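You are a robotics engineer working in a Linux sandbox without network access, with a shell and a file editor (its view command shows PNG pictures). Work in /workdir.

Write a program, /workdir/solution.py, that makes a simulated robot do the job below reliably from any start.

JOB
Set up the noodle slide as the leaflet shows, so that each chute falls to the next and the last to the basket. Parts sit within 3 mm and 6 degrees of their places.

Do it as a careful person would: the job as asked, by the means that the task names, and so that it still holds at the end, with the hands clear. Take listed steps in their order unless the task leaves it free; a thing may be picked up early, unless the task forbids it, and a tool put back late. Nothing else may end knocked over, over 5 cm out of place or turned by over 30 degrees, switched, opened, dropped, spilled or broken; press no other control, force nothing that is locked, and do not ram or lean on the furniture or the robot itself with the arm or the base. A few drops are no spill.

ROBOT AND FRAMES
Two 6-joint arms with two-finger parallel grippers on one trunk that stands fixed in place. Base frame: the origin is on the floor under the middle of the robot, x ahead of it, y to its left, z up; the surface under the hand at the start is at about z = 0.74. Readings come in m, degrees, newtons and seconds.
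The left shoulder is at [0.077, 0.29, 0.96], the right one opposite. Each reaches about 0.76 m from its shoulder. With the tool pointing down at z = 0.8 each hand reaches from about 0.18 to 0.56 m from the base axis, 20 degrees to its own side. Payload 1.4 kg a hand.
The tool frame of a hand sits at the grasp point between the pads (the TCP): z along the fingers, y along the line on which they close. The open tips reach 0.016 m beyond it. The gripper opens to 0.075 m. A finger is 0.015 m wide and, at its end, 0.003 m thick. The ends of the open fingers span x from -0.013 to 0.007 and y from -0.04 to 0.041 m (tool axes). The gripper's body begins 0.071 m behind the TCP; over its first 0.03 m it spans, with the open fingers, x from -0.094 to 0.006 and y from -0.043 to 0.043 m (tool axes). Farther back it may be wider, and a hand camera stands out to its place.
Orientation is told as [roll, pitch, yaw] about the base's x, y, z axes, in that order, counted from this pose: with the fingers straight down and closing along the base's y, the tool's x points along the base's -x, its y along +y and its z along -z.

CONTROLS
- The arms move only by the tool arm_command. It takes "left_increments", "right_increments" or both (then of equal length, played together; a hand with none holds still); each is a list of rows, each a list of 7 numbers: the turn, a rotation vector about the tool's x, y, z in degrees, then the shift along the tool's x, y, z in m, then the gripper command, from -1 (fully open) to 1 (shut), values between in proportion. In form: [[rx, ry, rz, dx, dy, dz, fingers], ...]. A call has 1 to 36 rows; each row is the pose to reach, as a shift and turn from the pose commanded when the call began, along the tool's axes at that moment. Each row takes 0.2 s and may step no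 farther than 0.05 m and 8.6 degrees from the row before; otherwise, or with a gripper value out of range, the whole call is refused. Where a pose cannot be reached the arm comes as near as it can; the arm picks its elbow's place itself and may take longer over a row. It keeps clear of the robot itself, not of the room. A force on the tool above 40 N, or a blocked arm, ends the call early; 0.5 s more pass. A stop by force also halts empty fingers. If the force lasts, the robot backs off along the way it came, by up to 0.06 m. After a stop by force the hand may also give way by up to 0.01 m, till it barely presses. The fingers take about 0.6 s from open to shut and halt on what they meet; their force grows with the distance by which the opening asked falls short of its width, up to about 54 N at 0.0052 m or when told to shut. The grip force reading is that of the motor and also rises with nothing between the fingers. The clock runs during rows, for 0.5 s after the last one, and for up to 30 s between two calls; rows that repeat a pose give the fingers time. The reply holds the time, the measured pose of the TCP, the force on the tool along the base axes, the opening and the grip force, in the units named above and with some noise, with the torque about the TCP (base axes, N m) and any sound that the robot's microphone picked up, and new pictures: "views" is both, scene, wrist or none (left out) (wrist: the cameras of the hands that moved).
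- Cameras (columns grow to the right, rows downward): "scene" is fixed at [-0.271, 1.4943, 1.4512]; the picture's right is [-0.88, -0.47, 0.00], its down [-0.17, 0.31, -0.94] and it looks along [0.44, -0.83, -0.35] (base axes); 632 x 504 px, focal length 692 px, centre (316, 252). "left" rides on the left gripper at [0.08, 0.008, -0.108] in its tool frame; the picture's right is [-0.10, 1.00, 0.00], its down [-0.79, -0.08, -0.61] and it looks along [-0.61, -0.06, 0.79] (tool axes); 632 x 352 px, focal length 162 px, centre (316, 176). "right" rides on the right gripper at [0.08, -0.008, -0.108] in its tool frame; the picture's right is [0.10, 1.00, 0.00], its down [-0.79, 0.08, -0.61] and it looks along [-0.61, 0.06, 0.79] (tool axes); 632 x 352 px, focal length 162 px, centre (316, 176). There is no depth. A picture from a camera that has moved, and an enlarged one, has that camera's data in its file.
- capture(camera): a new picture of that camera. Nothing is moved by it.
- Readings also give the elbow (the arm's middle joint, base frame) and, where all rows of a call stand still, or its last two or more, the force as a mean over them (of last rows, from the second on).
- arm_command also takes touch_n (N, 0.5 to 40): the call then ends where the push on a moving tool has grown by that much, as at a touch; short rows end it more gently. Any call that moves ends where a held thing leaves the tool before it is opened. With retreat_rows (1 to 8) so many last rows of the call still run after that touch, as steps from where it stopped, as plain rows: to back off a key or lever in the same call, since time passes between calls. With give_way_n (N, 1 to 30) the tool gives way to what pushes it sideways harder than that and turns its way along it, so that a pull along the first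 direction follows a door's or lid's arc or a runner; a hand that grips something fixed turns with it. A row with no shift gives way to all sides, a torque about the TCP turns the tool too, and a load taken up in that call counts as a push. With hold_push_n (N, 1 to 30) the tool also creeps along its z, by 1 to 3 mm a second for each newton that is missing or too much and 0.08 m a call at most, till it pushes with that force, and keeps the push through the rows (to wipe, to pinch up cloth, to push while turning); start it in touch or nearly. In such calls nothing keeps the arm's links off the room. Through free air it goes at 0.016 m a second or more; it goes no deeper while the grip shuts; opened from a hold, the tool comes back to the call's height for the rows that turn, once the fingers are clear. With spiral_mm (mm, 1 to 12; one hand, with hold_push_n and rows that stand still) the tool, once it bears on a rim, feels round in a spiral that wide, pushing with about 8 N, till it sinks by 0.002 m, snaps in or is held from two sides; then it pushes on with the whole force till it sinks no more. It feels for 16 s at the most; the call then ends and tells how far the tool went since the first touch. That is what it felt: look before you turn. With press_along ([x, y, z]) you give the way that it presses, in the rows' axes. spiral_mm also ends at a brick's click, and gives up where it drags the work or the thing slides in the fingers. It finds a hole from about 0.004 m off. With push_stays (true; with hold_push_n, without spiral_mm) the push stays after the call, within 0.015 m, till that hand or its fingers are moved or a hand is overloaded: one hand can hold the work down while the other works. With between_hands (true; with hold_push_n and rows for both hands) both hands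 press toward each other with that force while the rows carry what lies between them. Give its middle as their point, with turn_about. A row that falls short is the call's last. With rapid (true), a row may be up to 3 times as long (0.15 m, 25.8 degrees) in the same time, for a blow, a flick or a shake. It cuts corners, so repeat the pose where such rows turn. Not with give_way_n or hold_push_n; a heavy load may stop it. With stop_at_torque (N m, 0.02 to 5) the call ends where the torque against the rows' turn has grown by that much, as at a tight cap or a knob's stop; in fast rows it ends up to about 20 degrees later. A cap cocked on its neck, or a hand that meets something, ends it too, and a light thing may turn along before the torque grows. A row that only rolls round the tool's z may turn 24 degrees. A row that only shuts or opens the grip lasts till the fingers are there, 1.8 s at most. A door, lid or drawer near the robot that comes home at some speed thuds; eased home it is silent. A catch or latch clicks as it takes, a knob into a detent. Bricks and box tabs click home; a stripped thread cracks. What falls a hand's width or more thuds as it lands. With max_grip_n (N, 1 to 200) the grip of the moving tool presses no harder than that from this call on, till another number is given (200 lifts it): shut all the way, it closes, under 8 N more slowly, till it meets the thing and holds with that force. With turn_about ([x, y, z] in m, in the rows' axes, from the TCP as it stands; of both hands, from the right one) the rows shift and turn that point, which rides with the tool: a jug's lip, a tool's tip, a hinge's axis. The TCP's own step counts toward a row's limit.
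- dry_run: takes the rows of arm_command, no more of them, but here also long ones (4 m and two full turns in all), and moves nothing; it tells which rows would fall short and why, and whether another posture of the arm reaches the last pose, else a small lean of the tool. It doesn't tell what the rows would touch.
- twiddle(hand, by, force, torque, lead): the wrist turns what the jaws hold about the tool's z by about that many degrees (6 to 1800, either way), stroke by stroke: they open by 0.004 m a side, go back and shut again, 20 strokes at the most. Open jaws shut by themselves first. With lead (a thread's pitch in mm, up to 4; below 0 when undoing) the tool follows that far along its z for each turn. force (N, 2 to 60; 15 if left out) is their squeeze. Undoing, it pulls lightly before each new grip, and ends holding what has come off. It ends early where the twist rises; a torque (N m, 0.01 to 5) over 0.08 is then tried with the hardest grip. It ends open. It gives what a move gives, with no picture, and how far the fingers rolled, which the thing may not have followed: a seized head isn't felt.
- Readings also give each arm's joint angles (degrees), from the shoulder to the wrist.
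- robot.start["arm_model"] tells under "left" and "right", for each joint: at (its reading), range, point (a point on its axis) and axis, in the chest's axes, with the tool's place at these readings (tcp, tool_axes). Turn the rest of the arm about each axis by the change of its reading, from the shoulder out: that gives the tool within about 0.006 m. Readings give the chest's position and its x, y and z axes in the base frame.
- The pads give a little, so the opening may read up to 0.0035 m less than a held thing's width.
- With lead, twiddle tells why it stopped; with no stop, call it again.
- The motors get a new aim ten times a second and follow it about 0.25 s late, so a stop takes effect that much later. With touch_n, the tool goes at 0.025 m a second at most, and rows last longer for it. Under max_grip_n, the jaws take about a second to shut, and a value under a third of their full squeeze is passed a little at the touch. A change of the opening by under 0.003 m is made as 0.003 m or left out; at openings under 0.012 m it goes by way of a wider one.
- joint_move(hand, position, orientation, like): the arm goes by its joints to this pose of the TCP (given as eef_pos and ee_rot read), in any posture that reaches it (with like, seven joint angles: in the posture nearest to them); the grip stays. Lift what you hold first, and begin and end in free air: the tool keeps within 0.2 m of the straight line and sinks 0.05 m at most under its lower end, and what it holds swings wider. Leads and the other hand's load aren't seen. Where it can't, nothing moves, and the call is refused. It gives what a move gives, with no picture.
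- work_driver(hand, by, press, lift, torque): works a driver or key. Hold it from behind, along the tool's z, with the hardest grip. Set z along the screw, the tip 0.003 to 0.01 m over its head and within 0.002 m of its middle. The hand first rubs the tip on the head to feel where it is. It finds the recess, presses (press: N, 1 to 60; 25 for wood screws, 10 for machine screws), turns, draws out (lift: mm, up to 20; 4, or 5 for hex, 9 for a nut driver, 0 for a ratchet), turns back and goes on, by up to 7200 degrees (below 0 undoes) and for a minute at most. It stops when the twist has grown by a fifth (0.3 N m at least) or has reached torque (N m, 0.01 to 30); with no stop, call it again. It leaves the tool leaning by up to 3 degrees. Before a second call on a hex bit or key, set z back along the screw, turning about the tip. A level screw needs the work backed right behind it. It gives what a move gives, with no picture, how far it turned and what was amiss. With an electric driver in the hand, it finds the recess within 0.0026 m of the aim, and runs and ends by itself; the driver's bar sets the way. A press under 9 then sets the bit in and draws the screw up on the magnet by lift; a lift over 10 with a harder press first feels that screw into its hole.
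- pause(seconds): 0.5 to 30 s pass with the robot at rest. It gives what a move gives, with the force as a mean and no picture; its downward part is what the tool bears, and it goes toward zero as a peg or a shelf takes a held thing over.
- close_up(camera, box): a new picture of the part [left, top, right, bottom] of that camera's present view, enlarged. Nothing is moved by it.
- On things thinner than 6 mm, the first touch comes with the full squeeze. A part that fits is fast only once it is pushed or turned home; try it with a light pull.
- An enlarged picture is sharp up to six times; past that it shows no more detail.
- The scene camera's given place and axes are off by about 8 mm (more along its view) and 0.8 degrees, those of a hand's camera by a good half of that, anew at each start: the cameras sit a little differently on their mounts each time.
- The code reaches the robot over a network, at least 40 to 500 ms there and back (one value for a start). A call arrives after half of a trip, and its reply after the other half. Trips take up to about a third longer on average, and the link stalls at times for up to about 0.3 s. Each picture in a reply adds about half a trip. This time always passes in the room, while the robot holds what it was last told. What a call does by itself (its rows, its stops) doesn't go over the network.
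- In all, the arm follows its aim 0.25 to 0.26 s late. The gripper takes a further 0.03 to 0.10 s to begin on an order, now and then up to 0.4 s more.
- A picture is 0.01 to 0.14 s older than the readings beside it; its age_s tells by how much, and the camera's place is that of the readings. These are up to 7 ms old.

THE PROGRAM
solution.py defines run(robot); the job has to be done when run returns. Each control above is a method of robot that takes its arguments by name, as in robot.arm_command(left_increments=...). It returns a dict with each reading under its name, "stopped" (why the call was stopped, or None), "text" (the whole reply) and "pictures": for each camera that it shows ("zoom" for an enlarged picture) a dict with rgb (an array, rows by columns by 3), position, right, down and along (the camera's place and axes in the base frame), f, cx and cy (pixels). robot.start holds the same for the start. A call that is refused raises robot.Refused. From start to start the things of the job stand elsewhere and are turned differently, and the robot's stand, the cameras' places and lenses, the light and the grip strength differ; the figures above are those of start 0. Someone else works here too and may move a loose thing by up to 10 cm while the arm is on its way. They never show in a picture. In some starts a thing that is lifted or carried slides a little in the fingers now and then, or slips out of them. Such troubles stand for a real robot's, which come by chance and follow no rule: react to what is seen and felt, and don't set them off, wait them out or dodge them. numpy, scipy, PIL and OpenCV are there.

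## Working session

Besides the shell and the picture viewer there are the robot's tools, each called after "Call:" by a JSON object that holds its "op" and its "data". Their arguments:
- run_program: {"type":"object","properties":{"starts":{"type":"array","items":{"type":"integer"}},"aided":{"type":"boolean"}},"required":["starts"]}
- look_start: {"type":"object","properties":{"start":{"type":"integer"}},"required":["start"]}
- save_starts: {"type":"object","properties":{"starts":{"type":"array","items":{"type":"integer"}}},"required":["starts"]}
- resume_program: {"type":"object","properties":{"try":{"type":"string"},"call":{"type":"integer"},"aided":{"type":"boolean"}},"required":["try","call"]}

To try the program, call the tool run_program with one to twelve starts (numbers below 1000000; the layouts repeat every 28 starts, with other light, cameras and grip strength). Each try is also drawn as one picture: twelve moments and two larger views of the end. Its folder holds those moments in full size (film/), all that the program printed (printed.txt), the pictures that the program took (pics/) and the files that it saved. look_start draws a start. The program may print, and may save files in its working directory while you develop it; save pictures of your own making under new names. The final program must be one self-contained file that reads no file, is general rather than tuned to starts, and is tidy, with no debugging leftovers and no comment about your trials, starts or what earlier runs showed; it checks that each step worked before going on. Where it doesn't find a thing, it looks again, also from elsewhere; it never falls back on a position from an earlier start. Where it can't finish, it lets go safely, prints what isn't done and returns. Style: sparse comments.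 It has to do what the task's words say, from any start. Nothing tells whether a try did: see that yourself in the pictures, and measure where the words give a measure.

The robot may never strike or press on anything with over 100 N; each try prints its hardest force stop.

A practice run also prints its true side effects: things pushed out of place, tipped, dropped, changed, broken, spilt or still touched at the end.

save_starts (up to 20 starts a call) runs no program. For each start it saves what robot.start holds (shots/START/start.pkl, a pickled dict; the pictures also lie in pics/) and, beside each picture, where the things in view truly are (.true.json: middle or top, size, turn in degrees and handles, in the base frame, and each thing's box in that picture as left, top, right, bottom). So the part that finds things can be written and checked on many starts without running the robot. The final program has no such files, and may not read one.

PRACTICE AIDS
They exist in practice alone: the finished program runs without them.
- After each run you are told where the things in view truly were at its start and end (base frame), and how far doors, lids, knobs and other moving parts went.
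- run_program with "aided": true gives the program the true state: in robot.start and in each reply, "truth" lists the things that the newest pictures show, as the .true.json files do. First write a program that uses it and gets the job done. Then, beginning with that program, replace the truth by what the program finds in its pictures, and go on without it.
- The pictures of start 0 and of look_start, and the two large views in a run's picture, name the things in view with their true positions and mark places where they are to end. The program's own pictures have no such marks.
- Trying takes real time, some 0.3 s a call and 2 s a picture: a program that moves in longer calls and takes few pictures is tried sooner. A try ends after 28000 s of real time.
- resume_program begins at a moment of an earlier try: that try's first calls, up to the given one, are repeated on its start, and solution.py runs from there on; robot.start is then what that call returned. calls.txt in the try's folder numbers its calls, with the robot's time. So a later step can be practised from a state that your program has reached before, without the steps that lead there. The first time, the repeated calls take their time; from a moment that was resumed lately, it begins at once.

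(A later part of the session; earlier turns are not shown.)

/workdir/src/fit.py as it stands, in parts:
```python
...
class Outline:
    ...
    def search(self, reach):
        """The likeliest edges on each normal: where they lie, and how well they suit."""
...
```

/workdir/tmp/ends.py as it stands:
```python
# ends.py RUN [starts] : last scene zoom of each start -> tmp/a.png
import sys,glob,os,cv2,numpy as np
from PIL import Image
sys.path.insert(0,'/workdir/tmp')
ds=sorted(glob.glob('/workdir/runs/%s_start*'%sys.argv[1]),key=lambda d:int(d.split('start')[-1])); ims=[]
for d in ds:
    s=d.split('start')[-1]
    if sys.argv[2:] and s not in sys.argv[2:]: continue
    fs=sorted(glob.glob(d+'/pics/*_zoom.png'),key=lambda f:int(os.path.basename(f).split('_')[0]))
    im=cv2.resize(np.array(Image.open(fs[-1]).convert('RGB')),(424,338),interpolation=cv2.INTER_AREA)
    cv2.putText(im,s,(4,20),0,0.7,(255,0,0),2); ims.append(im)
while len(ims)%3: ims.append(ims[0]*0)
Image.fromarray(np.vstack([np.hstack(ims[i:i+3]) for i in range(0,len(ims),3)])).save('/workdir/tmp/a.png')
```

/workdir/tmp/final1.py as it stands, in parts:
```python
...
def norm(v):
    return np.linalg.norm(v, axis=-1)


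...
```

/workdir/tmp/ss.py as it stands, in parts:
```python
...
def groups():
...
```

Call:
{"op": "run_program", "data": {"starts": [214,219,223,202,209,203,211,212], "aided": true}}

```text
start 214: the program ran to its end; ended at 2005 s after 841 calls; force stops 0; side effects: none; picture: runs/045_start214/film.png
truly, at the start (base frame, m): noodle slide base middle [0.448, -0.092, 0.757], turned -178.0 degrees; post piece middle [0.389, -0.28, 0.776], turned -90.0 degrees; bamboo chute middle [0.394, 0.155, 0.77], turned -90.0 degrees; post piece middle [0.465, -0.349, 0.776], turned -98.0 degrees; post piece middle [0.389, -0.34, 0.776], turned -90.0 degrees; bamboo chute middle [0.468, 0.155, 0.77], turned -90.0 degrees; post piece middle [0.596, -0.477, 0.771], turned -152.0 degrees; post piece middle [0.389, -0.4, 0.776], turned -90.0 degrees; post piece middle [0.528, -0.551, 0.776], turned 93.0 degrees; bamboo chute middle [0.6, 0.224, 0.765], turned -12.0 degrees; dipping cup middle [0.395, -0.47, 0.77], turned -90.0 degrees; dipping cup middle [0.457, -0.532, 0.77], turned -90.0 degrees; noodle basket middle [0.484, 0.322, 0.764], turned -90.0 degrees; spring onion dish middle [0.399, 0.323, 0.757], turned -90.0 degrees; water pump middle [0.533, -0.29, 0.77], turned -90.0 degrees; riser pipe middle [0.542, -0.475, 0.848], turned -90.0 degrees
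truly, at the end (base frame, m): noodle slide base middle [0.448, -0.092, 0.757], turned -178.0 degrees; post piece middle [0.544, -0.113, 0.793], turned -88.0 degrees; bamboo chute middle [0.482, -0.021, 0.837], turned -178.0 degrees; post piece middle [0.481, -0.021, 0.793], turned -88.0 degrees; post piece middle [0.451, -0.177, 0.793], turned -88.0 degrees; bamboo chute middle [0.545, -0.113, 0.887], turned 92.0 degrees; post piece middle [0.452, -0.177, 0.893], turned 2.0 degrees; post piece middle [0.544, -0.113, 0.843], turned -88.0 degrees; post piece middle [0.451, -0.177, 0.843], turned -178.0 degrees; bamboo chute middle [0.451, -0.177, 0.937], turned 2.0 degrees; dipping cup middle [0.407, -0.1, 0.779], turned -55.0 degrees; dipping cup middle [0.337, -0.104, 0.779], turned 63.0 degrees; noodle basket middle [0.356, -0.025, 0.765], turned -178.0 degrees; spring onion dish middle [0.477, -0.1, 0.766], turned -129.0 degrees; water pump middle [0.331, -0.181, 0.771], turned 2.0 degrees; riser pipe middle [0.332, -0.181, 0.886], turned 3.0 degrees

start 219: the program ran to its end; ended at 1971 s after 910 calls; force stops 0; side effects: none; picture: runs/045_start219/film.png
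truly, at the start (base frame, m): noodle slide base middle [0.531, -0.019, 0.757], turned -85.0 degrees; post piece middle [0.439, -0.23, 0.776], turned -90.0 degrees; bamboo chute middle [0.443, 0.256, 0.77], turned -90.0 degrees; post piece middle [0.503, -0.23, 0.776], turned -90.0 degrees; post piece middle [0.439, -0.29, 0.776], turned -90.0 degrees; bamboo chute middle [0.517, 0.256, 0.77], turned -90.0 degrees; post piece middle [0.503, -0.29, 0.776], turned -90.0 degrees; post piece middle [0.439, -0.35, 0.776], turned -90.0 degrees; post piece middle [0.503, -0.39, 0.776], turned -21.0 degrees; bamboo chute middle [0.651, 0.301, 0.765], turned -46.0 degrees; dipping cup middle [0.445, -0.42, 0.77], turned -90.0 degrees; dipping cup middle [0.585, -0.482, 0.77], turned -88.0 degrees; noodle basket middle [0.532, 0.423, 0.764], turned -90.0 degrees; spring onion dish middle [0.447, 0.423, 0.757], turned -90.0 degrees; water pump middle [0.567, -0.257, 0.77], turned 172.0 degrees; riser pipe middle [0.592, -0.425, 0.848], turned -90.0 degrees
truly, at the end (base frame, m): noodle slide base middle [0.531, -0.019, 0.757], turned -85.0 degrees; post piece middle [0.459, 0.01, 0.793], turned -85.0 degrees; bamboo chute middle [0.459, 0.011, 0.837], turned -85.0 degrees; post piece middle [0.549, 0.077, 0.793], turned 5.0 degrees; post piece middle [0.549, 0.077, 0.843], turned -84.0 degrees; bamboo chute middle [0.549, 0.077, 0.887], turned -174.0 degrees; post piece middle [0.616, -0.012, 0.893], turned -85.0 degrees; post piece middle [0.616, -0.012, 0.843], turned -85.0 degrees; post piece middle [0.616, -0.012, 0.793], turned 95.0 degrees; bamboo chute middle [0.617, -0.013, 0.937], turned 95.0 degrees; dipping cup middle [0.542, -0.06, 0.779], turned -68.0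 degrees; dipping cup middle [0.549, -0.13, 0.779], turned -88.0 degrees; noodle basket middle [0.468, -0.116, 0.765], turned 95.0 degrees; spring onion dish middle [0.538, 0.009, 0.766], turned -145.0 degrees; water pump middle [0.626, -0.132, 0.771], turned 95.0 degrees; riser pipe middle [0.626, -0.131, 0.886], turned 5.0 degrees

start 223: the program ran to its end; ended at 1833 s after 928 calls; force stops 0; side effects: none; picture: runs/045_start223/film.png
truly, at the start (base frame, m): noodle slide base middle [0.537, 0.027, 0.757], turned -91.0 degrees; post piece middle [0.439, -0.18, 0.776], turned -90.0 degrees; bamboo chute middle [0.443, 0.306, 0.77], turned -90.0 degrees; post piece middle [0.52, -0.185, 0.776], turned 141.0 degrees; post piece middle [0.439, -0.24, 0.776], turned -90.0 degrees; bamboo chute middle [0.517, 0.306, 0.77], turned -90.0 degrees; post piece middle [0.503, -0.24, 0.776], turned -90.0 degrees; post piece middle [0.439, -0.3, 0.776], turned -90.0 degrees; post piece middle [0.503, -0.3, 0.776], turned -90.0 degrees; bamboo chute middle [0.591, 0.306, 0.77], turned -90.0 degrees; dipping cup middle [0.445, -0.37, 0.77], turned -90.0 degrees; dipping cup middle [0.535, -0.424, 0.77], turned 33.0 degrees; noodle basket middle [0.532, 0.473, 0.764], turned -90.0 degrees; spring onion dish middle [0.447, 0.473, 0.757], turned -90.0 degrees; water pump middle [0.583, -0.19, 0.77], turned -90.0 degrees; riser pipe middle [0.592, -0.375, 0.848], turned -90.0 degrees
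truly, at the end (base frame, m): noodle slide base middle [0.537, 0.027, 0.757], turned -91.0 degrees; post piece middle [0.563, 0.122, 0.793], turned -92.0 degrees; bamboo chute middle [0.564, 0.121, 0.887], turned 178.0 degrees; post piece middle [0.622, 0.026, 0.893], turned 90.0 degrees; post piece middle [0.622, 0.026, 0.793], turned -91.0 degrees; bamboo chute middle [0.468, 0.064, 0.837], turned -91.0 degrees; post piece middle [0.622, 0.026, 0.843], turned -91.0 degrees; post piece middle [0.468, 0.063, 0.793], turned -92.0 degrees; post piece middle [0.563, 0.122, 0.843], turned -92.0 degrees; bamboo chute middle [0.622, 0.026, 0.937], turned 90.0 degrees; dipping cup middle [0.546, -0.015, 0.779], turned -65.0 degrees; dipping cup middle [0.543, -0.084, 0.779], turned 148.0 degrees; noodle basket middle [0.466, -0.063, 0.765], turned 89.0 degrees; spring onion dish middle [0.545, 0.055, 0.766], turned -151.0 degrees; water pump middle [0.621, -0.094, 0.771], turned 89.0 degrees; riser pipe middle [0.621, -0.093, 0.886], turned -2.0 degrees

start 202: the program ran to its end; ended at 2006 s after 925 calls; force stops 0; side effects: none; picture: runs/045_start202/film.png
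truly, at the start (base frame, m): noodle slide base middle [0.491, -0.07, 0.757], turned -91.0 degrees; post piece middle [0.389, -0.28, 0.776], turned -90.0 degrees; bamboo chute middle [0.39, 0.203, 0.77], turned -88.0 degrees; post piece middle [0.466, -0.34, 0.776], turned 26.0 degrees; post piece middle [0.389, -0.34, 0.776], turned -90.0 degrees; bamboo chute middle [0.464, 0.205, 0.77], turned -88.0 degrees; post piece middle [0.455, -0.448, 0.776], turned -77.0 degrees; post piece middle [0.389, -0.4, 0.776], turned -90.0 degrees; post piece middle [0.537, -0.399, 0.776], turned 115.0 degrees; bamboo chute middle [0.649, 0.291, 0.766], turned -159.0 degrees; dipping cup middle [0.395, -0.47, 0.77], turned -90.0 degrees; dipping cup middle [0.457, -0.532, 0.77], turned -90.0 degrees; noodle basket middle [0.474, 0.373, 0.764], turned -88.0 degrees; spring onion dish middle [0.389, 0.37, 0.757], turned -88.0 degrees; water pump middle [0.548, -0.331, 0.77], turned -155.0 degrees; riser pipe middle [0.542, -0.475, 0.848], turned -90.0 degrees
truly, at the end (base frame, m): noodle slide base middle [0.492, -0.07, 0.757], turned -91.0 degrees; post piece middle [0.518, 0.024, 0.793], turned -91.0 degrees; bamboo chute middle [0.423, -0.034, 0.837], turned -91.0 degrees; post piece middle [0.422, -0.034, 0.793], turned -1.0 degrees; post piece middle [0.518, 0.024, 0.843], turned -91.0 degrees; bamboo chute middle [0.577, -0.072, 0.937], turned 87.0 degrees; post piece middle [0.577, -0.072, 0.793], turned -92.0 degrees; post piece middle [0.577, -0.071, 0.843], turned -92.0 degrees; post piece middle [0.577, -0.071, 0.893], turned 177.0 degrees; bamboo chute middle [0.519, 0.024, 0.887], turned 179.0 degrees; dipping cup middle [0.499, -0.181, 0.779], turned -125.0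 degrees; dipping cup middle [0.499, -0.112, 0.779], turned 61.0 degrees; noodle basket middle [0.421, -0.16, 0.765], turned 89.0 degrees; spring onion dish middle [0.501, -0.043, 0.766], turned -142.0 degrees; water pump middle [0.575, -0.192, 0.771], turned -90.0 degrees; riser pipe middle [0.575, -0.192, 0.886], turned 1.0 degrees

start 209: the program ran to its end; ended at 1751 s after 861 calls; force stops 0; side effects: none; picture: runs/045_start209/film.png
truly, at the start (base frame, m): noodle slide base middle [0.505, -0.014, 0.757], turned -90.0 degrees; post piece middle [0.439, -0.23, 0.776], turned -90.0 degrees; bamboo chute middle [0.443, 0.256, 0.77], turned -90.0 degrees; post piece middle [0.582, -0.487, 0.776], turned -49.0 degrees; post piece middle [0.439, -0.29, 0.776], turned -90.0 degrees; bamboo chute middle [0.517, 0.256, 0.77], turned -90.0 degrees; post piece middle [0.491, -0.36, 0.776], turned 37.0 degrees; post piece middle [0.439, -0.35, 0.776], turned -90.0 degrees; post piece middle [0.542, -0.384, 0.776], turned 142.0 degrees; bamboo chute middle [0.684, 0.348, 0.758], turned -58.0 degrees; dipping cup middle [0.445, -0.42, 0.77], turned -90.0 degrees; dipping cup middle [0.507, -0.482, 0.77], turned -90.0 degrees; noodle basket middle [0.532, 0.423, 0.764], turned -90.0 degrees; spring onion dish middle [0.447, 0.423, 0.757], turned -90.0 degrees; water pump middle [0.523, -0.232, 0.77], turned 13.0 degrees; riser pipe middle [0.592, -0.425, 0.848], turned -90.0 degrees
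truly, at the end (base frame, m): noodle slide base middle [0.506, -0.013, 0.757], turned -90.0 degrees; post piece middle [0.436, 0.021, 0.793], turned 1.0 degrees; bamboo chute middle [0.436, 0.022, 0.837], turned -89.0 degrees; post piece middle [0.591, -0.012, 0.893], turned 1.0 degrees; post piece middle [0.53, 0.082, 0.793], turned 1.0 degrees; bamboo chute middle [0.531, 0.082, 0.887], turned -179.0 degrees; post piece middle [0.531, 0.082, 0.843], turned 91.0 degrees; post piece middle [0.591, -0.013, 0.793], turned -90.0 degrees; post piece middle [0.591, -0.012, 0.843], turned -180.0 degrees; bamboo chute middle [0.591, -0.013, 0.937], turned 91.0 degrees; dipping cup middle [0.516, -0.126, 0.779], turned -40.0 degrees; dipping cup middle [0.514, -0.056, 0.779], turned -84.0 degrees; noodle basket middle [0.438, -0.105, 0.765], turned 90.0 degrees; spring onion dish middle [0.514, 0.014, 0.766], turned -146.0 degrees; water pump middle [0.593, -0.132, 0.771], turned 91.0 degrees; riser pipe middle [0.593, -0.131, 0.886], turned 1.0 degrees

start 203: the program ran to its end; ended at 1513 s after 795 calls; force stops 0; side effects: none; picture: runs/045_start203/film.png
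truly, at the start (base frame, m): noodle slide base middle [0.433, -0.078, 0.757], turned 176.0 degrees; post piece middle [0.384, -0.272, 0.776], turned -92.0 degrees; bamboo chute middle [0.393, 0.206, 0.77], turned -90.0 degrees; post piece middle [0.597, -0.262, 0.771], turned 77.0 degrees; post piece middle [0.382, -0.332, 0.776], turned -92.0 degrees; bamboo chute middle [0.467, 0.206, 0.77], turned -90.0 degrees; post piece middle [0.446, -0.334, 0.776], turned -92.0 degrees; post piece middle [0.38, -0.392, 0.776], turned -92.0 degrees; post piece middle [0.476, -0.454, 0.776], turned 16.0 degrees; bamboo chute middle [0.65, 0.289, 0.765], turned 72.0 degrees; dipping cup middle [0.384, -0.462, 0.77], turned -92.0 degrees; dipping cup middle [0.475, -0.522, 0.77], turned -20.0 degrees; noodle basket middle [0.482, 0.373, 0.764], turned -90.0 degrees; spring onion dish middle [0.397, 0.373, 0.757], turned -90.0 degrees; water pump middle [0.528, -0.286, 0.77], turned -92.0 degrees; riser pipe middle [0.531, -0.472, 0.848], turned -92.0 degrees
truly, at the end (base frame, m): noodle slide base middle [0.433, -0.078, 0.757], turned 176.0 degrees; post piece middle [0.474, -0.011, 0.793], turned -95.0 degrees; bamboo chute middle [0.474, -0.011, 0.837], turned 174.0 degrees; post piece middle [0.427, -0.163, 0.843], turned 86.0 degrees; post piece middle [0.427, -0.163, 0.793], turned -94.0 degrees; bamboo chute middle [0.427, -0.164, 0.937], turned -4.0 degrees; post piece middle [0.526, -0.11, 0.793], turned -94.0 degrees; post piece middle [0.527, -0.11, 0.843], turned -94.0 degrees; post piece middle [0.427, -0.164, 0.893], turned 86.0 degrees; bamboo chute middle [0.527, -0.111, 0.887], turned 86.0 degrees; dipping cup middle [0.391, -0.084, 0.779], turned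 -48.0 degrees; dipping cup middle [0.321, -0.077, 0.779], turned 112.0 degrees; noodle basket middle [0.348, -0.002, 0.765], turned 175.0 degrees; spring onion dish middle [0.461, -0.089, 0.766], turned -142.0 degrees; water pump middle [0.308, -0.154, 0.771], turned -4.0 degrees; riser pipe middle [0.308, -0.154, 0.886], turned -94.0 degrees

start 211: the program ran to its end; ended at 2069 s after 932 calls; force stops 0; side effects: none; picture: runs/045_start211/film.png
truly, at the start (base frame, m): noodle slide base middle [0.517, 0.03, 0.757], turned -90.0 degrees; post piece middle [0.439, -0.18, 0.776], turned -90.0 degrees; bamboo chute middle [0.443, 0.306, 0.77], turned -90.0 degrees; post piece middle [0.561, -0.256, 0.776], turned 65.0 degrees; post piece middle [0.439, -0.24, 0.776], turned -90.0 degrees; bamboo chute middle [0.517, 0.306, 0.77], turned -90.0 degrees; post piece middle [0.5, -0.349, 0.776], turned 77.0 degrees; post piece middle [0.439, -0.3, 0.776], turned -90.0 degrees; post piece middle [0.648, -0.186, 0.771], turned 89.0 degrees; bamboo chute middle [0.656, 0.38, 0.765], turned 40.0 degrees; dipping cup middle [0.445, -0.37, 0.77], turned -90.0 degrees; dipping cup middle [0.544, -0.434, 0.77], turned 8.0 degrees; noodle basket middle [0.532, 0.473, 0.764], turned -90.0 degrees; spring onion dish middle [0.447, 0.473, 0.757], turned -90.0 degrees; water pump middle [0.583, -0.19, 0.77], turned -90.0 degrees; riser pipe middle [0.592, -0.375, 0.848], turned -90.0 degrees
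truly, at the end (base frame, m): noodle slide base middle [0.517, 0.03, 0.757], turned -90.0 degrees; post piece middle [0.542, 0.126, 0.793], turned -90.0 degrees; bamboo chute middle [0.543, 0.125, 0.887], turned -180.0 degrees; post piece middle [0.603, 0.031, 0.843], turned 90.0 degrees; post piece middle [0.448, 0.065, 0.793], turned -90.0 degrees; bamboo chute middle [0.448, 0.065, 0.837], turned -90.0 degrees; post piece middle [0.542, 0.125, 0.843], turned -180.0 degrees; post piece middle [0.603, 0.03, 0.793], turned -90.0 degrees; post piece middle [0.603, 0.031, 0.893], turned 91.0 degrees; bamboo chute middle [0.603, 0.03, 0.937], turned 91.0 degrees; dipping cup middle [0.525, -0.012, 0.779], turned -57.0 degrees; dipping cup middle [0.526, -0.08, 0.779], turned 105.0 degrees; noodle basket middle [0.449, -0.06, 0.765], turned 90.0 degrees; spring onion dish middle [0.526, 0.059, 0.766], turned -141.0 degrees; water pump middle [0.603, -0.089, 0.771], turned -90.0 degrees; riser pipe middle [0.603, -0.089, 0.886], turned -1.0 degrees

start 212: the program ran to its end; ended at 2325 s after 1023 calls; force stops 0; side effects: none; picture: runs/045_start212/film.png
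truly, at the start (base frame, m): noodle slide base middle [0.518, 0.078, 0.757], turned -89.0 degrees; post piece middle [0.439, -0.13, 0.776], turned -90.0 degrees; bamboo chute middle [0.438, 0.347, 0.77], turned -90.0 degrees; post piece middle [0.493, -0.166, 0.776], turned 53.0 degrees; post piece middle [0.439, -0.19, 0.776], turned -90.0 degrees; bamboo chute middle [0.512, 0.347, 0.77], turned -90.0 degrees; post piece middle [0.526, -0.274, 0.776], turned 42.0 degrees; post piece middle [0.439, -0.25, 0.776], turned -90.0 degrees; post piece middle [0.578, -0.368, 0.776], turned -38.0 degrees; bamboo chute middle [0.586, 0.347, 0.77], turned -90.0 degrees; dipping cup middle [0.445, -0.32, 0.77], turned -90.0 degrees; dipping cup middle [0.507, -0.382, 0.77], turned -90.0 degrees; noodle basket middle [0.528, 0.514, 0.764], turned -90.0 degrees; spring onion dish middle [0.443, 0.515, 0.757], turned -90.0 degrees; water pump middle [0.583, -0.14, 0.77], turned -90.0 degrees; riser pipe middle [0.592, -0.325, 0.848], turned -90.0 degrees
truly, at the end (base frame, m): noodle slide base middle [0.519, 0.078, 0.757], turned -89.0 degrees; post piece middle [0.543, 0.173, 0.793], turned 0.0 degrees; bamboo chute middle [0.544, 0.173, 0.887], turned 180.0 degrees; post piece middle [0.543, 0.173, 0.843], turned 90.0 degrees; post piece middle [0.604, 0.079, 0.793], turned -90.0 degrees; bamboo chute middle [0.449, 0.114, 0.837], turned -89.0 degrees; post piece middle [0.449, 0.113, 0.793], turned -179.0 degrees; post piece middle [0.604, 0.079, 0.843], turned 0.0 degrees; post piece middle [0.604, 0.079, 0.893], turned 0.0 degrees; bamboo chute middle [0.604, 0.079, 0.937], turned 90.0 degrees; dipping cup middle [0.528, 0.038, 0.779], turned -56.0 degrees;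 dipping cup middle [0.528, -0.033, 0.779], turned -38.0 degrees; noodle basket middle [0.45, -0.013, 0.765], turned 91.0 degrees; spring onion dish middle [0.527, 0.106, 0.766], turned -10.0 degrees; water pump middle [0.606, -0.041, 0.771], turned -89.0 degrees; riser pipe middle [0.606, -0.04, 0.886], turned 1.0 degrees
```

```bash
cd /workdir; ./sm 045 | cut -c1-200 | head -40; grep -h "  tray\|TURNED" runs/045_*/log.txt | cut -c1-80; grep -h "put riser slot" -c runs/045_*/log.txt | xargs; grep "PICK 14" runs/045_*/log.txt | cut -c1-130; cat tmp/meas.py | head -40; cd tmp; python3 ends.py 045
```

```text
== 202 [925 p384 1362s] 876 spout is not seated ;
== 203 [795 p349 1122s] 
== 209 [861 p357 1467s] 
== 211 [932 p373 1394s] 
== 212 [1023 p398 1702s] 187 pump does not go in ;830 place is out of reach ;
== 214 [841 p361 1421s] 
== 219 [910 p391 1563s] 608 chute is not seen clearly ;638 no chute within reach ;
== 223 [928 p392 1331s] 61 pump is not seen clearly ;95 pump is not seen clearly ;
[760 p319 1137s]   tray 0.97 142 (450 -409 740 y0 t0)
[762 p320 1139s]   tray 0.94 116 (452 -409 741 y0 t1)
[691 p304 956s]   tray 0.97 119 (464 -393 737 y-1 t1)
[693 p305 958s]   tray 0.97 110 (465 -393 738 y-1 t1)
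[719 p304 1303s]   tray 0.96 142 (503 -360 739 y0 t0)
[721 p305 1305s]   tray 0.95 132 (504 -361 742 y0 t0)
[775 p316 1144s]   tray 0.95 136 (513 -308 739 y0 t0)
[777 p317 1146s]   tray 0.96 98 (514 -308 741 y0 t0)
[895 p349 1355s]   tray 0.96 154 (500 -257 738 y0 t0)
[897 p350 1357s]   tray 0.99 131 (502 -257 740 y0 t0)
[699 p309 1180s]   tray 0.96 117 (452 -403 740 y1 t1)
[701 p310 1182s]   tray 0.97 115 (453 -403 742 y1 t1)
[758 p334 1346s]   tray 0.98 139 (498 -372 741 y-1 t1)
[760 p335 1348s]   tray 0.97 116 (499 -372 742 y-1 t1)
[816 p346 1206s]   tray 0.93 107 (488 -325 740 y-2 t0)
[818 p347 1208s]   tray 0.95 130 (489 -325 742 y-2 t1)
1 1 1 1 1 1 1 1
runs/045_start202/log.txt:[752 p316 1129s] PICK 14 riser right (533 -479 746 y1 t1) lean 60.23 15.0 False
runs/045_start203/log.txt:[683 p301 951s] PICK 14 riser right (540 -458 748 y1 t1) lean 52.56 15.0 False
runs/045_start209/log.txt:[711 p301 1297s] PICK 14 riser right (586 -434 747 y1 t1) lean 60.6 15.0 False
runs/045_start211/log.txt:[767 p313 1135s] PICK 14 riser right (593 -374 746 y1 t1) lean 60.71 15.0 False
runs/045_start212/log.txt:[887 p346 1348s] PICK 14 riser right (584 -327 744 y-1 t1) lean 60.29 15.0 False
runs/045_start214/log.txt:[691 p306 1172s] PICK 14 riser right (537 -470 748 y2 t1) lean 60.31 15.0 False
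runs/045_start219/log.txt:[750 p331 1339s] PICK 14 riser right (578 -440 748 y1 t1) lean 60.36 15.0 False
runs/045_start223/log.txt:[808 p343 1199s] PICK 14 riser right (573 -396 747 y1 t0) lean 59.76 15.0 False
import numpy as np,sys
# rows: start | base x y yaw | kind x y z yaw ...
def check(name,base,items):
    b=np.array(base[:2]); c,s=np.cos(np.radians(base[2])),np.sin(np.radians(base[2])); R=np.array([[c,-s],[s,c]])
    pegs=[(-35,-70),(-95,25),(0,85)]
    slots={'P':[(120,85,771,0,180)],'B':[(90,-70,765,0,180)],'C':[(42,7.5,779,0,0),(112,7.5,779,0,0)],'D':[(-28,7.5,766,0,0)],'R':[(120,85,886,0,90)],
      'p':[(*pegs[i],793+50*k,0,90) for i in range(3) for k in range(i+1)],'c':[(*pegs[i],837+50*i,y,360) for i,y in enumerate((0,-90,180))]}
    worst={}
    for k,x,y,z,yaw in items:
        l=R.T@(np.array([x,y])-b); d=[np.linalg.norm([l[0]-s[0],l[1]-s[1],z-s[2]]) for s in slots[k]]; i=int(np.argmin(d)); s=slots[k].pop(i)
        a=0 if not s[4] else abs((yaw-base[2]-s[3]+s[4]/2)%s[4]-s[4]/2)
        w=worst.get(k,(0,0)); worst[k]=(max(w[0],d[i]),max(w[1],a))
    print(name,' '.join('%s %.1f/%d'%(k,*worst[k]) for k in 'PBCDpcR'),'missing' if any(slots.values()) else '')
for line in open(sys.argv[1]):
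    t=line.strip().split('|')
    if len(t)<3: continue
    check(t[0],[float(v) for v in t[1].split()],[(u.split()[0],*map(float,u.split()[1:])) for u in t[2].split(';')])
```

View /workdir/tmp/a.png

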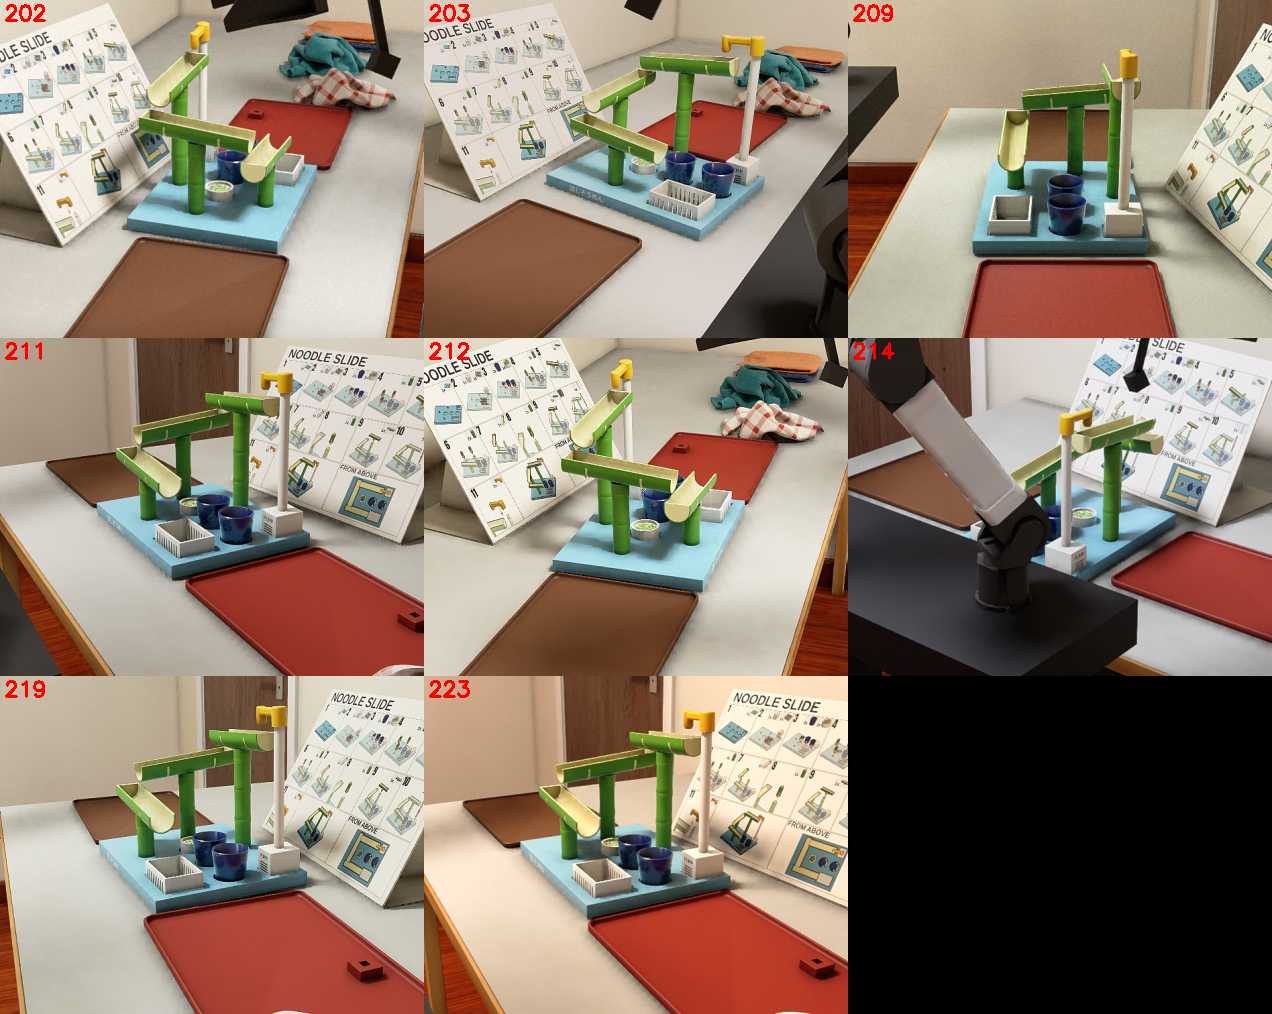

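```bash
cd /workdir && N=50 W=170 ./lg 045:212 790 850 'PICK|aim|put|SETBACK|close|gripped|in hand|measured|BLOCKED'; echo; N=30 W=170 ./lg 045:219 590 690 'PICK|aim|put|SETBACK|close|inspect|gripped|find chute|wide|tight'; echo; N=30 W=170 ./lg 045:223 50 140 'PICK|aim|put|SETBACK|close|inspect|gripped|find pump|wide|tight|socket'; echo;  N=40 W=170 ./lg 045:202 800 925 'PICK|aim|put|SETBACK|let go|seated\? spout|stock spout|snug|riser leans|find spout'
```

```text
791 aim 13 highest chute left (581 349 744 y-91 t1) lean 15.73 41.0 (290 -99 740 y90 t0)
795 PICK 13 highest chute left (582 347 745 y-91 t1) lean 15.11 41.0 (290 -99 740 y90 t0)
797 close 0.88 303 [-2.4 0.2 0.9 -0.1 1. 0.8] (582 350 745 y-90 t1) ERR(-5 2 1 y0 t1/0)
801 gripped 0.81 [0.6 0.5 -0.8 0.1 0.2 0.3] [0.3 0.7 0.4 0.9 0.3 0.2]
802 put highest chute (290 -99 740 y90 t0) 0.19
805 in hand 1 [0.75 0.7 0.7] 3 0.97 [0.1 -0. -0.6 -0.4 -0.3 0.2]
813 aim 13 highest chute left (290 -99 740 y90 t0) lean 53.11 41.0 False
815 PICK 13 highest chute left (289 -98 739 y90 t1) lean 52.95 41.0 False
817 close 0.83 277 [-0.3 -0.8 2.4 0.3 0.2 0.2] (290 -98 742 y91 t1) ERR(-2 -4 2 y0 t1/0)
821 gripped 0.91 [1.6 -0.4 0.6 0.2 0.2 0.1] [0.3 0.3 0.2 0.4 0.3 0.2]
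822 put highest chute slot 0.55
829 in hand 1 [0.43 0.7 0.72] 3 0.89 SLID [-1. 0. -1.2 4.9 1.2 -4.4]
829 measured 0.95/905 0.96/366 0.99/143 0.89/38 0.91/436 [0.2 0.2 0.1 0.2 0.1 0.8] ERR(-0 0 1 y1 t7/6)
830 SETBACK the place is out of reach 
831 put highest chute (290 -98 742 y91 t1) 0.18
834 in hand 1 [0.78 0.73 0.73] 3 0.87 SLID [0.3 -0.1 1.7 1.1 0.1 -0.5]
842 aim 13 highest chute left (290 -98 742 y91 t1) lean 53.03 41.0 False
844 PICK 13 highest chute left (289 -101 740 y89 t2) lean 53.63 41.0 False
846 close 0.98 254 [-0.2 -1.4 2. -0.5 -0.6 0.4] (290 -102 742 y90 t1) ERR(-1 -4 2 y0 t1/0)
850 gripped 0.89 [1.9 0.2 0. -0. 0.2 -0.4] [0.3 0.3 0.3 0.4 0.2 0.2]

602 aim 13 highest chute left (648 287 738 y-46 t1) lean 39.46 40.0 (350 220 740 y45 t0)
606 inspect 0.92 399 [0.6 0.6 -0.8 -0.2 0.1 -0.4] (649 287 737 y-47 t1) ERR(-6 1 -2 y1 t1/0)
606 PICK 13 highest chute left (649 287 737 y-47 t1) lean 39.34 40.0 (350 220 740 y45 t0)
608 wide 0.13 0.11
608 close 0.13 284 [1.2 0.7 1. -0. 0.2 -0.1] (651 287 738 y-47 t1) ERR(-78 20 -1 y1 t1/0)
608 SETBACK the chute is not seen clearly 
638 find chute 0.50(736 283 787 y155 t120)
638 SETBACK no chute within reach 
668 find chute 0.91(724 267 738 y-47 t1)*
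668 aim 13 highest chute left (724 267 738 y-47 t1) lean 50.4 41.0 (350 140 740 y45 t0)
670 inspect 0.94 435 [-1.2 -1.1 -1.3 -1.3 0.2 0.] (722 267 737 y-47 t0) ERR(-5 2 -1 y1 t0/0)
670 PICK 13 highest chute left (722 267 737 y-47 t0) lean 49.87 41.0 (350 140 740 y45 t0)
672 close 0.86 270 [-1.4 1.3 -0.3 0.1 -0.2 -0.1] (722 269 737 y-47 t0) ERR(-5 4 -2 y1 t0/0)
676 gripped 0.89 [1.5 0.8 -1.2 -0.9 -0.2 0.9] [0.4 1.4 0.7 0.4 0.6 1.]
677 put highest chute (350 140 740 y45 t0) 0.8
686 aim 13 highest chute left (350 140 740 y45 t0) lean 39.91 41.0 False
688 inspect 0.88 372 [8.2 -0.5 -0.4 0.3 0.4 -0.5] (357 146 740 y45 t0) ERR(1 -1 -1 y0 t0/2)
688 PICK 13 highest chute left (356 146 740 y44 t1) lean 2.24 40.0 (510 380 745 y135 t0)
690 close 0.89 218 [-3.1 1.4 0.3 -0. -0.3 -0.] (353 145 740 y44 t0) ERR(-2 -2 -1 y0 t0/2)

57 find pump 0.93(568 -208 745 y88 t0)* 0.93(568 -208 745 y88 t0)
57 aim 0 pump right (568 -208 745 y88 t0) lean 30.16 40.0 False
59 inspect 0.96 130 [4.6 -13.8 55.5 179.1 -0.5 -0.2] (582 -204 801 y81 t179) ERR(14 4 5 y-7 t179/0)
59 sockets [0. -1. 1. 0.]
59 PICK 0 pump right (582 -204 752 y88 t1) lean 31.18 40.0 False
61 wide 0.15 0.25
61 close 0.29 194 [-2.3 9.3 -3.4 5.1 -2.1 4.3] (573 -206 748 y92 t4) ERR(7 1 3 y4 t4/0)
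61 SETBACK the pump is not seen clearly 
91 find pump 0.95(568 -209 745 y88 t0)*
91 aim 0 pump right (568 -209 745 y88 t0) lean 30.32 40.0 False
93 inspect 0.9 146 [4.2 -10.3 2.9 -0. 0.1 0.2] (579 -205 748 y88 t0) ERR(11 4 3 y-0 t0/0)
93 sockets [1. 0. 0. -1.]
93 PICK 0 pump right (579 -205 748 y88 t0) lean 30.46 40.0 False
95 wide 0.13 0.26
95 close 0.24 182 [-4. 8.1 -1.9 4.2 0. 2.3] (570 -209 746 y90 t4) ERR(4 -0 1 y2 t4/0)
95 SETBACK the pump is not seen clearly 
125 find pump 0.93(568 -209 745 y88 t0)* 0.55(329 -589 739 y86 t0)
125 aim 0 pump right (568 -209 745 y88 t0) lean 15.43 40.0 (290 -340 740 y0 t0)
127 inspect 0.96 144 [4.1 -11.2 3. -0.2 0.2 0.1] (579 -205 748 y88 t1) ERR(11 4 3 y-0 t1/0)
127 sockets [1. 0. 0. -1.]
127 PICK 0 pump right (579 -205 749 y88 t1) lean 22.38 50.0 (290 -100 740 y0 t0)
129 wide 0.53 0.38
129 close 0.98 195 [-4. 8.3 -3.2 0. -2.9 -0.1] (571 -209 745 y88 t3) ERR(3 -2 0 y-0 t3/0)
129 PICK 0 pump right (571 -209 745 y88 t3) lean 10.34 50.0 (290 -340 740 y0 t0)
131 close 1.0 233 [0.3 2.7 0.2 1. 2.5 0.] (568 -209 745 y88 t0) ERR(0 -0 0 y-0 t0/0)
137 gripped 0.97 [0.4 2.5 -0.6 -0.5 0.7 0.] [0.2 0.2 0.3 0.2 0.2 0.2]
138 put pump (290 -340 740 y0 t0) 0.04

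805 put spout slot 0.62
842 let go 0.72 0.6 [10.1 -1.2 -0.2 0.8 4.9 -1.4] ERR(-1 -5 0 y1 t0/3)
856 let go 0.74 0.61 [8.6 5.6 -0.5 0. 4.4 -1.1] ERR(2 -4 0 y-0 t0/3)
871 let go 0.71 0.6 [1.4 1.2 -0.2 1.1 2.7 0.1] ERR(0 -0 0 y-1 t0/0)
876 snug/proud 0.43 0.42 [-0.7 -0.2 1.3 -0.1 1.1 1.8]
876 stock spout 0.49 422
876 SETBACK the spout is not seated 
907 snug/proud 0.79 0.79 [-0.5 0.1 -0.1 0.4 2.5 2.1]
907 stock spout 0.96 146
907 seated? spout [-0.3 0. -0.1 0.5 2.4 2.3] 0.95 145 
907 riser leans [0.1 0.2 0.1 -0.2 -0.4 -0.2]
907 find spout
925 seated? spout [-0.2 -0.1 -0.3 0.3 2.8 2.2] 0.94 118 
925 riser leans [-0.4 0.4 0.6 -0.3 0.2 -0.4]
```

```bash
cd /workdir/tmp && python3 show.py 045:223 59 61 93 95
```

```text
(no output)
```

View /workdir/tmp/a.png

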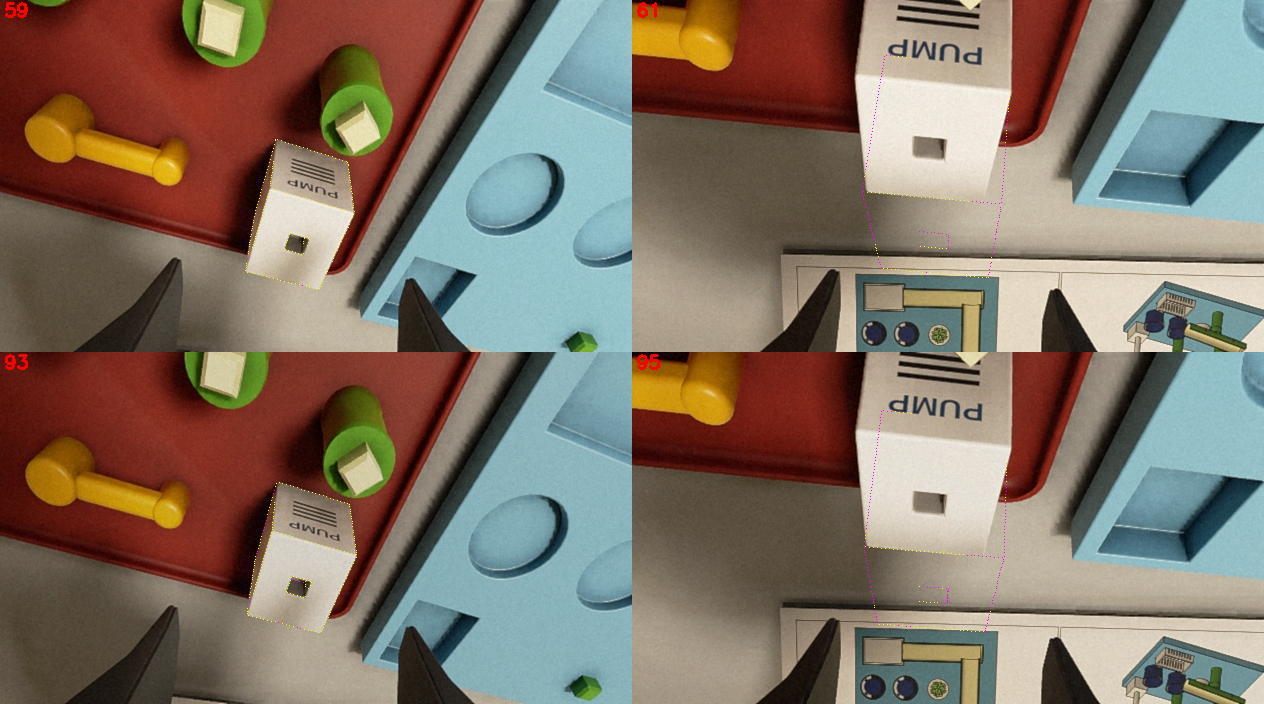

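```bash
cd /workdir && grep -h "calibrated" runs/045_start223/log.txt | cut -c1-160; grep -h " inspect " runs/045_start223/log.txt | sed -E 's/^\[([0-9]+) p[0-9]+ [0-9]+s\] +/\1 /' | awk '{print $1,$3}' | xargs; grep -h " inspect " runs/045_start223/log.txt | grep -o 'ERR([^y]*' | xargs; echo; python3 - <<'E'
import glob,re,numpy as np
for what in ('inspect','close'):
    E=[];M=[]
    for f in glob.glob('/workdir/runs/0[34][1-5]_start*/log.txt'):
        if not re.search(r'(032|035|041|045)_',f): continue
        for l in open(f):
            w=l.split()
            if len(w)>4 and w[3]==what:
                m=re.search(r'ERR\((\S+) (\S+) (\S+)',l)
                if m: E.append([float(x) for x in m.groups()]); M.append(float(w[4]))
                if what=='close' and float(w[4])<0.5: print(f.split('/')[3],l[:150].strip())
    E=np.array(E); print(what,len(E),np.percentile(np.linalg.norm(E,axis=1),[50,90,97,99]))
E
```

```text
[13 p7 10s] calibrated left 0.95 0.77 [-0.34 -0.05  0.59 -1.39  0.57 -3.55] (538 19 740 y-91 t0)
[26 p13 21s] calibrated right 0.97 0.85 [-2.98  1.08 -0.24  5.11 -1.14 -0.3 ] (532 9 740 y-93 t0)
59 0.96 93 0.9 127 0.96 150 0.95 219 1.0 263 0.97 309 0.89 348 0.95 386 0.87 425 0.98 467 0.92 514 0.86 557 0.84 597 0.87 661 0.91 704 0.85 749 0.96 768 0.93 807 0.98 854 0.95
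ERR(14 4 5 ERR(11 4 3 ERR(11 4 3 ERR(-5 1 1 ERR(-1 -1 2 ERR(-6 1 -1 ERR(-7 -3 1 ERR(-3 -1 2 ERR(-7 1 2 ERR(0 -1 4 ERR(-7 1 2 ERR(-3 -1 1 ERR(-6 -1 2 ERR(-6 -1 3 ERR(-4 -2 -0 ERR(-4 0 1 ERR(-2 -0 1 ERR(-4 -2 0 ERR(1 -3 1

inspect 489 [ 4.12310563  7.49661871  9.5619026  16.57133256]
041_start23 [240 p77 390s]   close 0.4 183 [ 4.6 14.3 -6.7 -0.1  8.6  5.4] (516 417 737 y94 t8) ERR(2 29 -7 y5 t8/0)
041_start23 [1050 p407 1881s]   close 0.49 159 [ 5.  -5.3  7.7 -4.  -3.5 -3.5] (332 -617 791 y39 t128) ERR(-205 -527 3 y-54 t128/0)
041_start23 [1090 p427 2112s]   close 0.42 214 [ 3.4  8.1  3.5 -6.3  0.5  5.2] (348 -661 787 y-32 t122) ERR(-194 -531 1 y54 t122/0)
035_start151 [402 p181 938s]   close 0.35 289 [ 0.8 22.4 -2.8 -5.  -1.6  3.8] (550 296 742 y-88 t6) ERR(-53 1 -2 y3 t6/0)
045_start219 [608 p275 902s]   close 0.13 284 [ 1.2  0.7  1.  -0.   0.2 -0.1] (651 287 738 y-47 t1) ERR(-78 20 -1 y1 t1/0)
032_start69 [894 p376 1452s]   close 0.42 241 [-0.7  2.2 -0.5  0.3 -0.3  0.2] (560 -314 745 y-6 t1)
045_start223 [61 p29 172s]   close 0.29 194 [-2.3  9.3 -3.4  5.1 -2.1  4.3] (573 -206 748 y92 t4) ERR(7 1 3 y4 t4/0)
045_start223 [95 p45 234s]   close 0.24 182 [-4.   8.1 -1.9  4.2  0.   2.3] (570 -209 746 y90 t4) ERR(4 -0 1 y2 t4/0)
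041_start27 [61 p29 93s]   close 0.19 203 [-13.    1.1   0.9   7.4   8.   -2.1] (588 -217 759 y86 t9) ERR(23 -5 13 y-3 t9/0)
032_start65 [144 p67 272s]   close 0.09 233 [ 0.3  2.1 -0.3  0.  -0.1 -0.4] (428 -316 743 y10 t1) ERR(-10 48 -2 y-4 t1/0)
035_start143 [159 p56 569s]   close 0.35 234 [-1.2  2.7 -0.9 -0.1  0.1  0.2] (534 426 742 y92 t0) ERR(-57 12 -3 y-1 t0/0)
close 489 [ 4.          7.34846923  8.68096982 49.54846926]
```

```bash
cd /workdir && sed -n 148,340p src/fit.py
```

```text
        return len(self.P)

    def search(self, reach):
        """The likeliest edges on each normal: where they lie, and how well they suit."""
        t = np.arange(-reach - 3 - self.sheen, reach + 4, dtype=np.float32)
        line = self.p[:, None] + t[:, None] * self.normal[:, None]
        side = self.normal[:, None, ::-1] * [1, -1]
        colour = sum(cv2.remap(self.view.smooth, (line + k * side).astype(np.float32), None, cv2.INTER_LINEAR,
                               borderMode=cv2.BORDER_REPLICATE) for k in (-1.5, 0, 1.5)) / 3
        painted = self.paint_suits(colour)
        t, line, colour = t[self.sheen:], line[:, self.sheen:], colour[:, self.sheen:]
        slope = norm(colour[:, 3:-1] - colour[:, 1:-3]) / 2
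        before, at, after = slope[:, :-2], slope[:, 1:-1], slope[:, 2:]
        contrast = at / (2.5 + 0.03 * colour[:, 3:-3].mean(2))
        suits = np.where((at > before) & (at >= after), contrast ** 3 / (1 + contrast ** 3), 0)
        suits *= painted * self.view.inside(line[:, 3:-3], 2)
        where = t[3:-3] + 0.5 * (before - after) / np.minimum(before - 2 * at + after, -1e-6)
        best = np.argsort(-suits, axis=1)[:, :max(5, reach // 4)]
        self.where, self.suits = np.take_along_axis(where, best, 1), np.take_along_axis(suits, best, 1)

    def paint_suits(self, colour):
        like, rows = likeness(colour, self.view.grey), np.arange(len(colour))
        inner, outer, k = self.inner[:, None], self.outer[:, None], self.sheen
        own, shade = like[rows, :, self.inner], 0.6 * ramp(colour.max(2), 75, 45)
        within = np.where(inner == OTHER, 0.5, np.maximum(own[:, k + 1:-5], 0.6 * own[:, 1:-5 - k] * self.rim[:, None]))
        foreign = 1 - own[:, k + 5:-1] * np.where(np.isin(inner, (WHITE, CREAM, BLACK)), 0.5, 1)
        beyond = np.where(outer == OTHER, foreign, like[rows, k + 5:-1, self.outer])
        return (0.05 + 0.95 * np.maximum(within, shade[:, k + 1:-5])) * (0.25 + 0.75 * np.maximum(beyond, shade[:, k + 5:-1]))

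    def linearise(self):
        """How far each point has moved along its normal, and the derivative by the body's pose."""
        D = inv(self.view.camera.place()) @ self.body.place()
        X = apply(D, self.P)
        z = np.maximum(X[:, 2:], 1e-2)
        g = np.c_[self.normal, -(self.normal * X[:, :2] / z).sum(1)] * self.view.f / z @ D[:3, :3]
        return ((self.view.pixels(X) - self.p) * self.normal).sum(1), np.c_[g, np.cross(self.P, g)]

    def pull(self, now, width):
        """Weight of each point, and the way to the edge that it most likely belongs to."""
        gap = self.where - now[..., None]
        w = self.suits * np.exp(-0.5 * (gap / np.reshape(width, (-1, 1))) ** 2)
        total = w.sum(-1)
        return total / (total + 0.15), (w * gap).sum(-1) / (total + 1e-9)

    def trust(self, width):
        """Neighbouring points err together, so each counts for less than one."""
        return 1 / ((0.5 + 0.3 * width) ** 2 * max(4.0, len(self) / 40))


def outlines_of(views, bodies, sought, reach):
    outlines = [o for o in (Outline(v, b, bodies) for v in views for b in sought) if len(o)]
    for outline in outlines:
        outline.search(reach)
    return outlines


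def grade(sought, outlines):
    for body in sought:
        own = [o for o in outlines if o.body is body]
        weight = np.concatenate([o.pull(o.linearise()[0], 1.0)[0] for o in own] + [[0]])
        rim = np.concatenate([o.rim for o in own] + [[True]])
        body.seen, body.match, body.detail = rim.sum(), np.mean(weight[rim] > 0.5), weight.mean()


def motion(body, place, free):
    """How a frame at `place` that is fixed to the body moves with each of the free bodies."""
    out = np.zeros((6, 6 * len(free)))
    for link in body.chain() if body else ():
        if link in free:
            k = 6 * free.index(link)
            out[:, k:k + 6] = link.lever(place)
    return out


def fit(views, bodies, sought, free, doubt, reaches, rounds=5):
    """Moves the free bodies till the sought ones suit the views. Gives the step and the new doubt."""
    stiffness, taken = inv(doubt), np.zeros(len(doubt))
    for stage, reach in enumerate(reaches):
        outlines = outlines_of(views, bodies, sought, reach)
        levers = [motion(o.body, o.body.place(), free) - motion(o.view.camera, o.body.place(), free) for o in outlines]
        limits = [1.5 + 2 * np.sqrt(np.abs((J @ (M @ inv(stiffness) @ M.T) * J).sum(1)))
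                  for M, (_, J) in zip(levers, map(Outline.linearise, outlines))]
        last = reaches[stage + 1] / 3 if stage + 1 < len(reaches) else 0.8
        for widest in np.geomspace(reach / 2, last, rounds):
            H, b = stiffness.copy(), -stiffness @ taken
            for outline, M, limit in zip(outlines, levers, limits):
                now, J = outline.linearise()
                width = np.minimum(limit, widest)
                weight, gap = outline.pull(now, width)
                weight *= outline.trust(width)
                H += M.T @ (J.T @ (J * weight[:, None])) @ M
                b += M.T @ (J.T @ (weight * gap))
            doubt = inv(H)
            step = doubt @ b
            taken += step
            for body, d in zip(free, step.reshape(-1, 6)):
                body.step(d)
    grade(sought, outlines)
    return taken, (doubt + doubt.T) / 2


def cast_about(views, bodies, body, doubt, reach, starts=40):
    """Moves one body to the best of the poses that are reached from many starts within its doubt."""
    outlines = outlines_of(views, bodies, [body], reach)
    slopes, stiffness = [o.linearise()[1] for o in outlines], inv(doubt)
    x = np.random.default_rng(0).multivariate_normal(np.zeros(6), doubt, starts)
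    x[0] = 0
    for width in np.geomspace(reach / 5, 1.5, 10):
        H, b = np.tile(stiffness, (starts, 1, 1)), -x @ stiffness
        worth = (x * b).sum(1) / 2
        for outline, J in zip(outlines, slopes):
            weight, gap = outline.pull(x @ J.T, width)
            worth += weight.sum(1) / 2
            weight *= outline.trust(width)
            H += (J.T * weight[:, None]) @ J
            b += (weight * gap) @ J
        x = x + np.linalg.solve(H, b[..., None])[..., 0]
    body.step(x[worth.argmax()])
    return body.T


class Belief:
    """The joint doubt of all uncertain bodies: a Kalman filter on their poses."""

    def __init__(self):
        self.bodies, self.doubt = [], np.zeros((0, 0))

    def rows(self, bodies):
        return np.array([6 * self.bodies.index(b) + k for b in bodies for k in range(6)], int)

    def add(self, body, doubt):
        self.drop(body)
        self.bodies = self.bodies + [body]
        self.doubt = np.pad(self.doubt, (0, 6))
        self.loosen(body, doubt)
        return body

    def drop(self, *bodies):
        others = [b for b in self.bodies if b not in bodies]
        self.bodies, self.doubt = others, self.doubt[np.ix_(*[self.rows(others)] * 2)]

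    def loosen(self, body, doubt, keep=1.0):
        rows = self.rows([body])
        self.doubt[rows] *= keep
        self.doubt[:, rows] *= keep
        self.doubt[np.ix_(rows, rows)] += doubt

    def lever(self, body, frame):
        return motion(body, body.place(), self.bodies) - motion(frame, body.place(), self.bodies)

    def doubt_of(self, body, frame=None):  #DBG
        M = self.lever(body, frame)  #DBG
        return M @ self.doubt @ M.T  #DBG
  #DBG
    def hang(self, body, parent):
        """Gives a body another parent, leaving it where it is."""
        F = np.eye(len(self.doubt))
        F[self.rows([body])] = self.lever(body, parent)
        self.doubt = F @ self.doubt @ F.T
        body.T, body.parent = inv(parent.place()) @ body.place() if parent else body.place(), parent
        self.loosen(body, spread(2e-5, 0.002))

    def freeze(self, body):
        """A copy that stays behind, yet still profits from what is learnt later."""
        copy = self.add(Body(np.eye(4), parent=body), np.zeros((6, 6)))
        self.hang(copy, None)
        return copy

    def save(self):
        return self.bodies, self.doubt.copy(), [dict(vars(b)) for b in self.bodies]

    def restore(self, saved):
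        self.bodies, self.doubt = saved[0], saved[1].copy()
        for body, state in zip(self.bodies, saved[2]):
            vars(body).update(state)

    def fit(self, views, bodies, sought, reaches):
        links = [link for body in [v.camera for v in views] + list(sought) for link in body.chain()]
        free = [b for b in self.bodies if b in links]
        rows = self.rows(free)
        before = self.doubt[np.ix_(rows, rows)]
        taken, after = fit(views, bodies, sought, free, before, reaches)
        gain = np.linalg.solve(before, self.doubt[rows]).T
        for body, d in zip(self.bodies, (gain @ taken).reshape(-1, 6)):
            if body not in free:
                body.step(d)
        self.doubt = self.doubt - gain @ (before - after) @ gain.T
        self.doubt = (self.doubt + self.doubt.T) / 2
```

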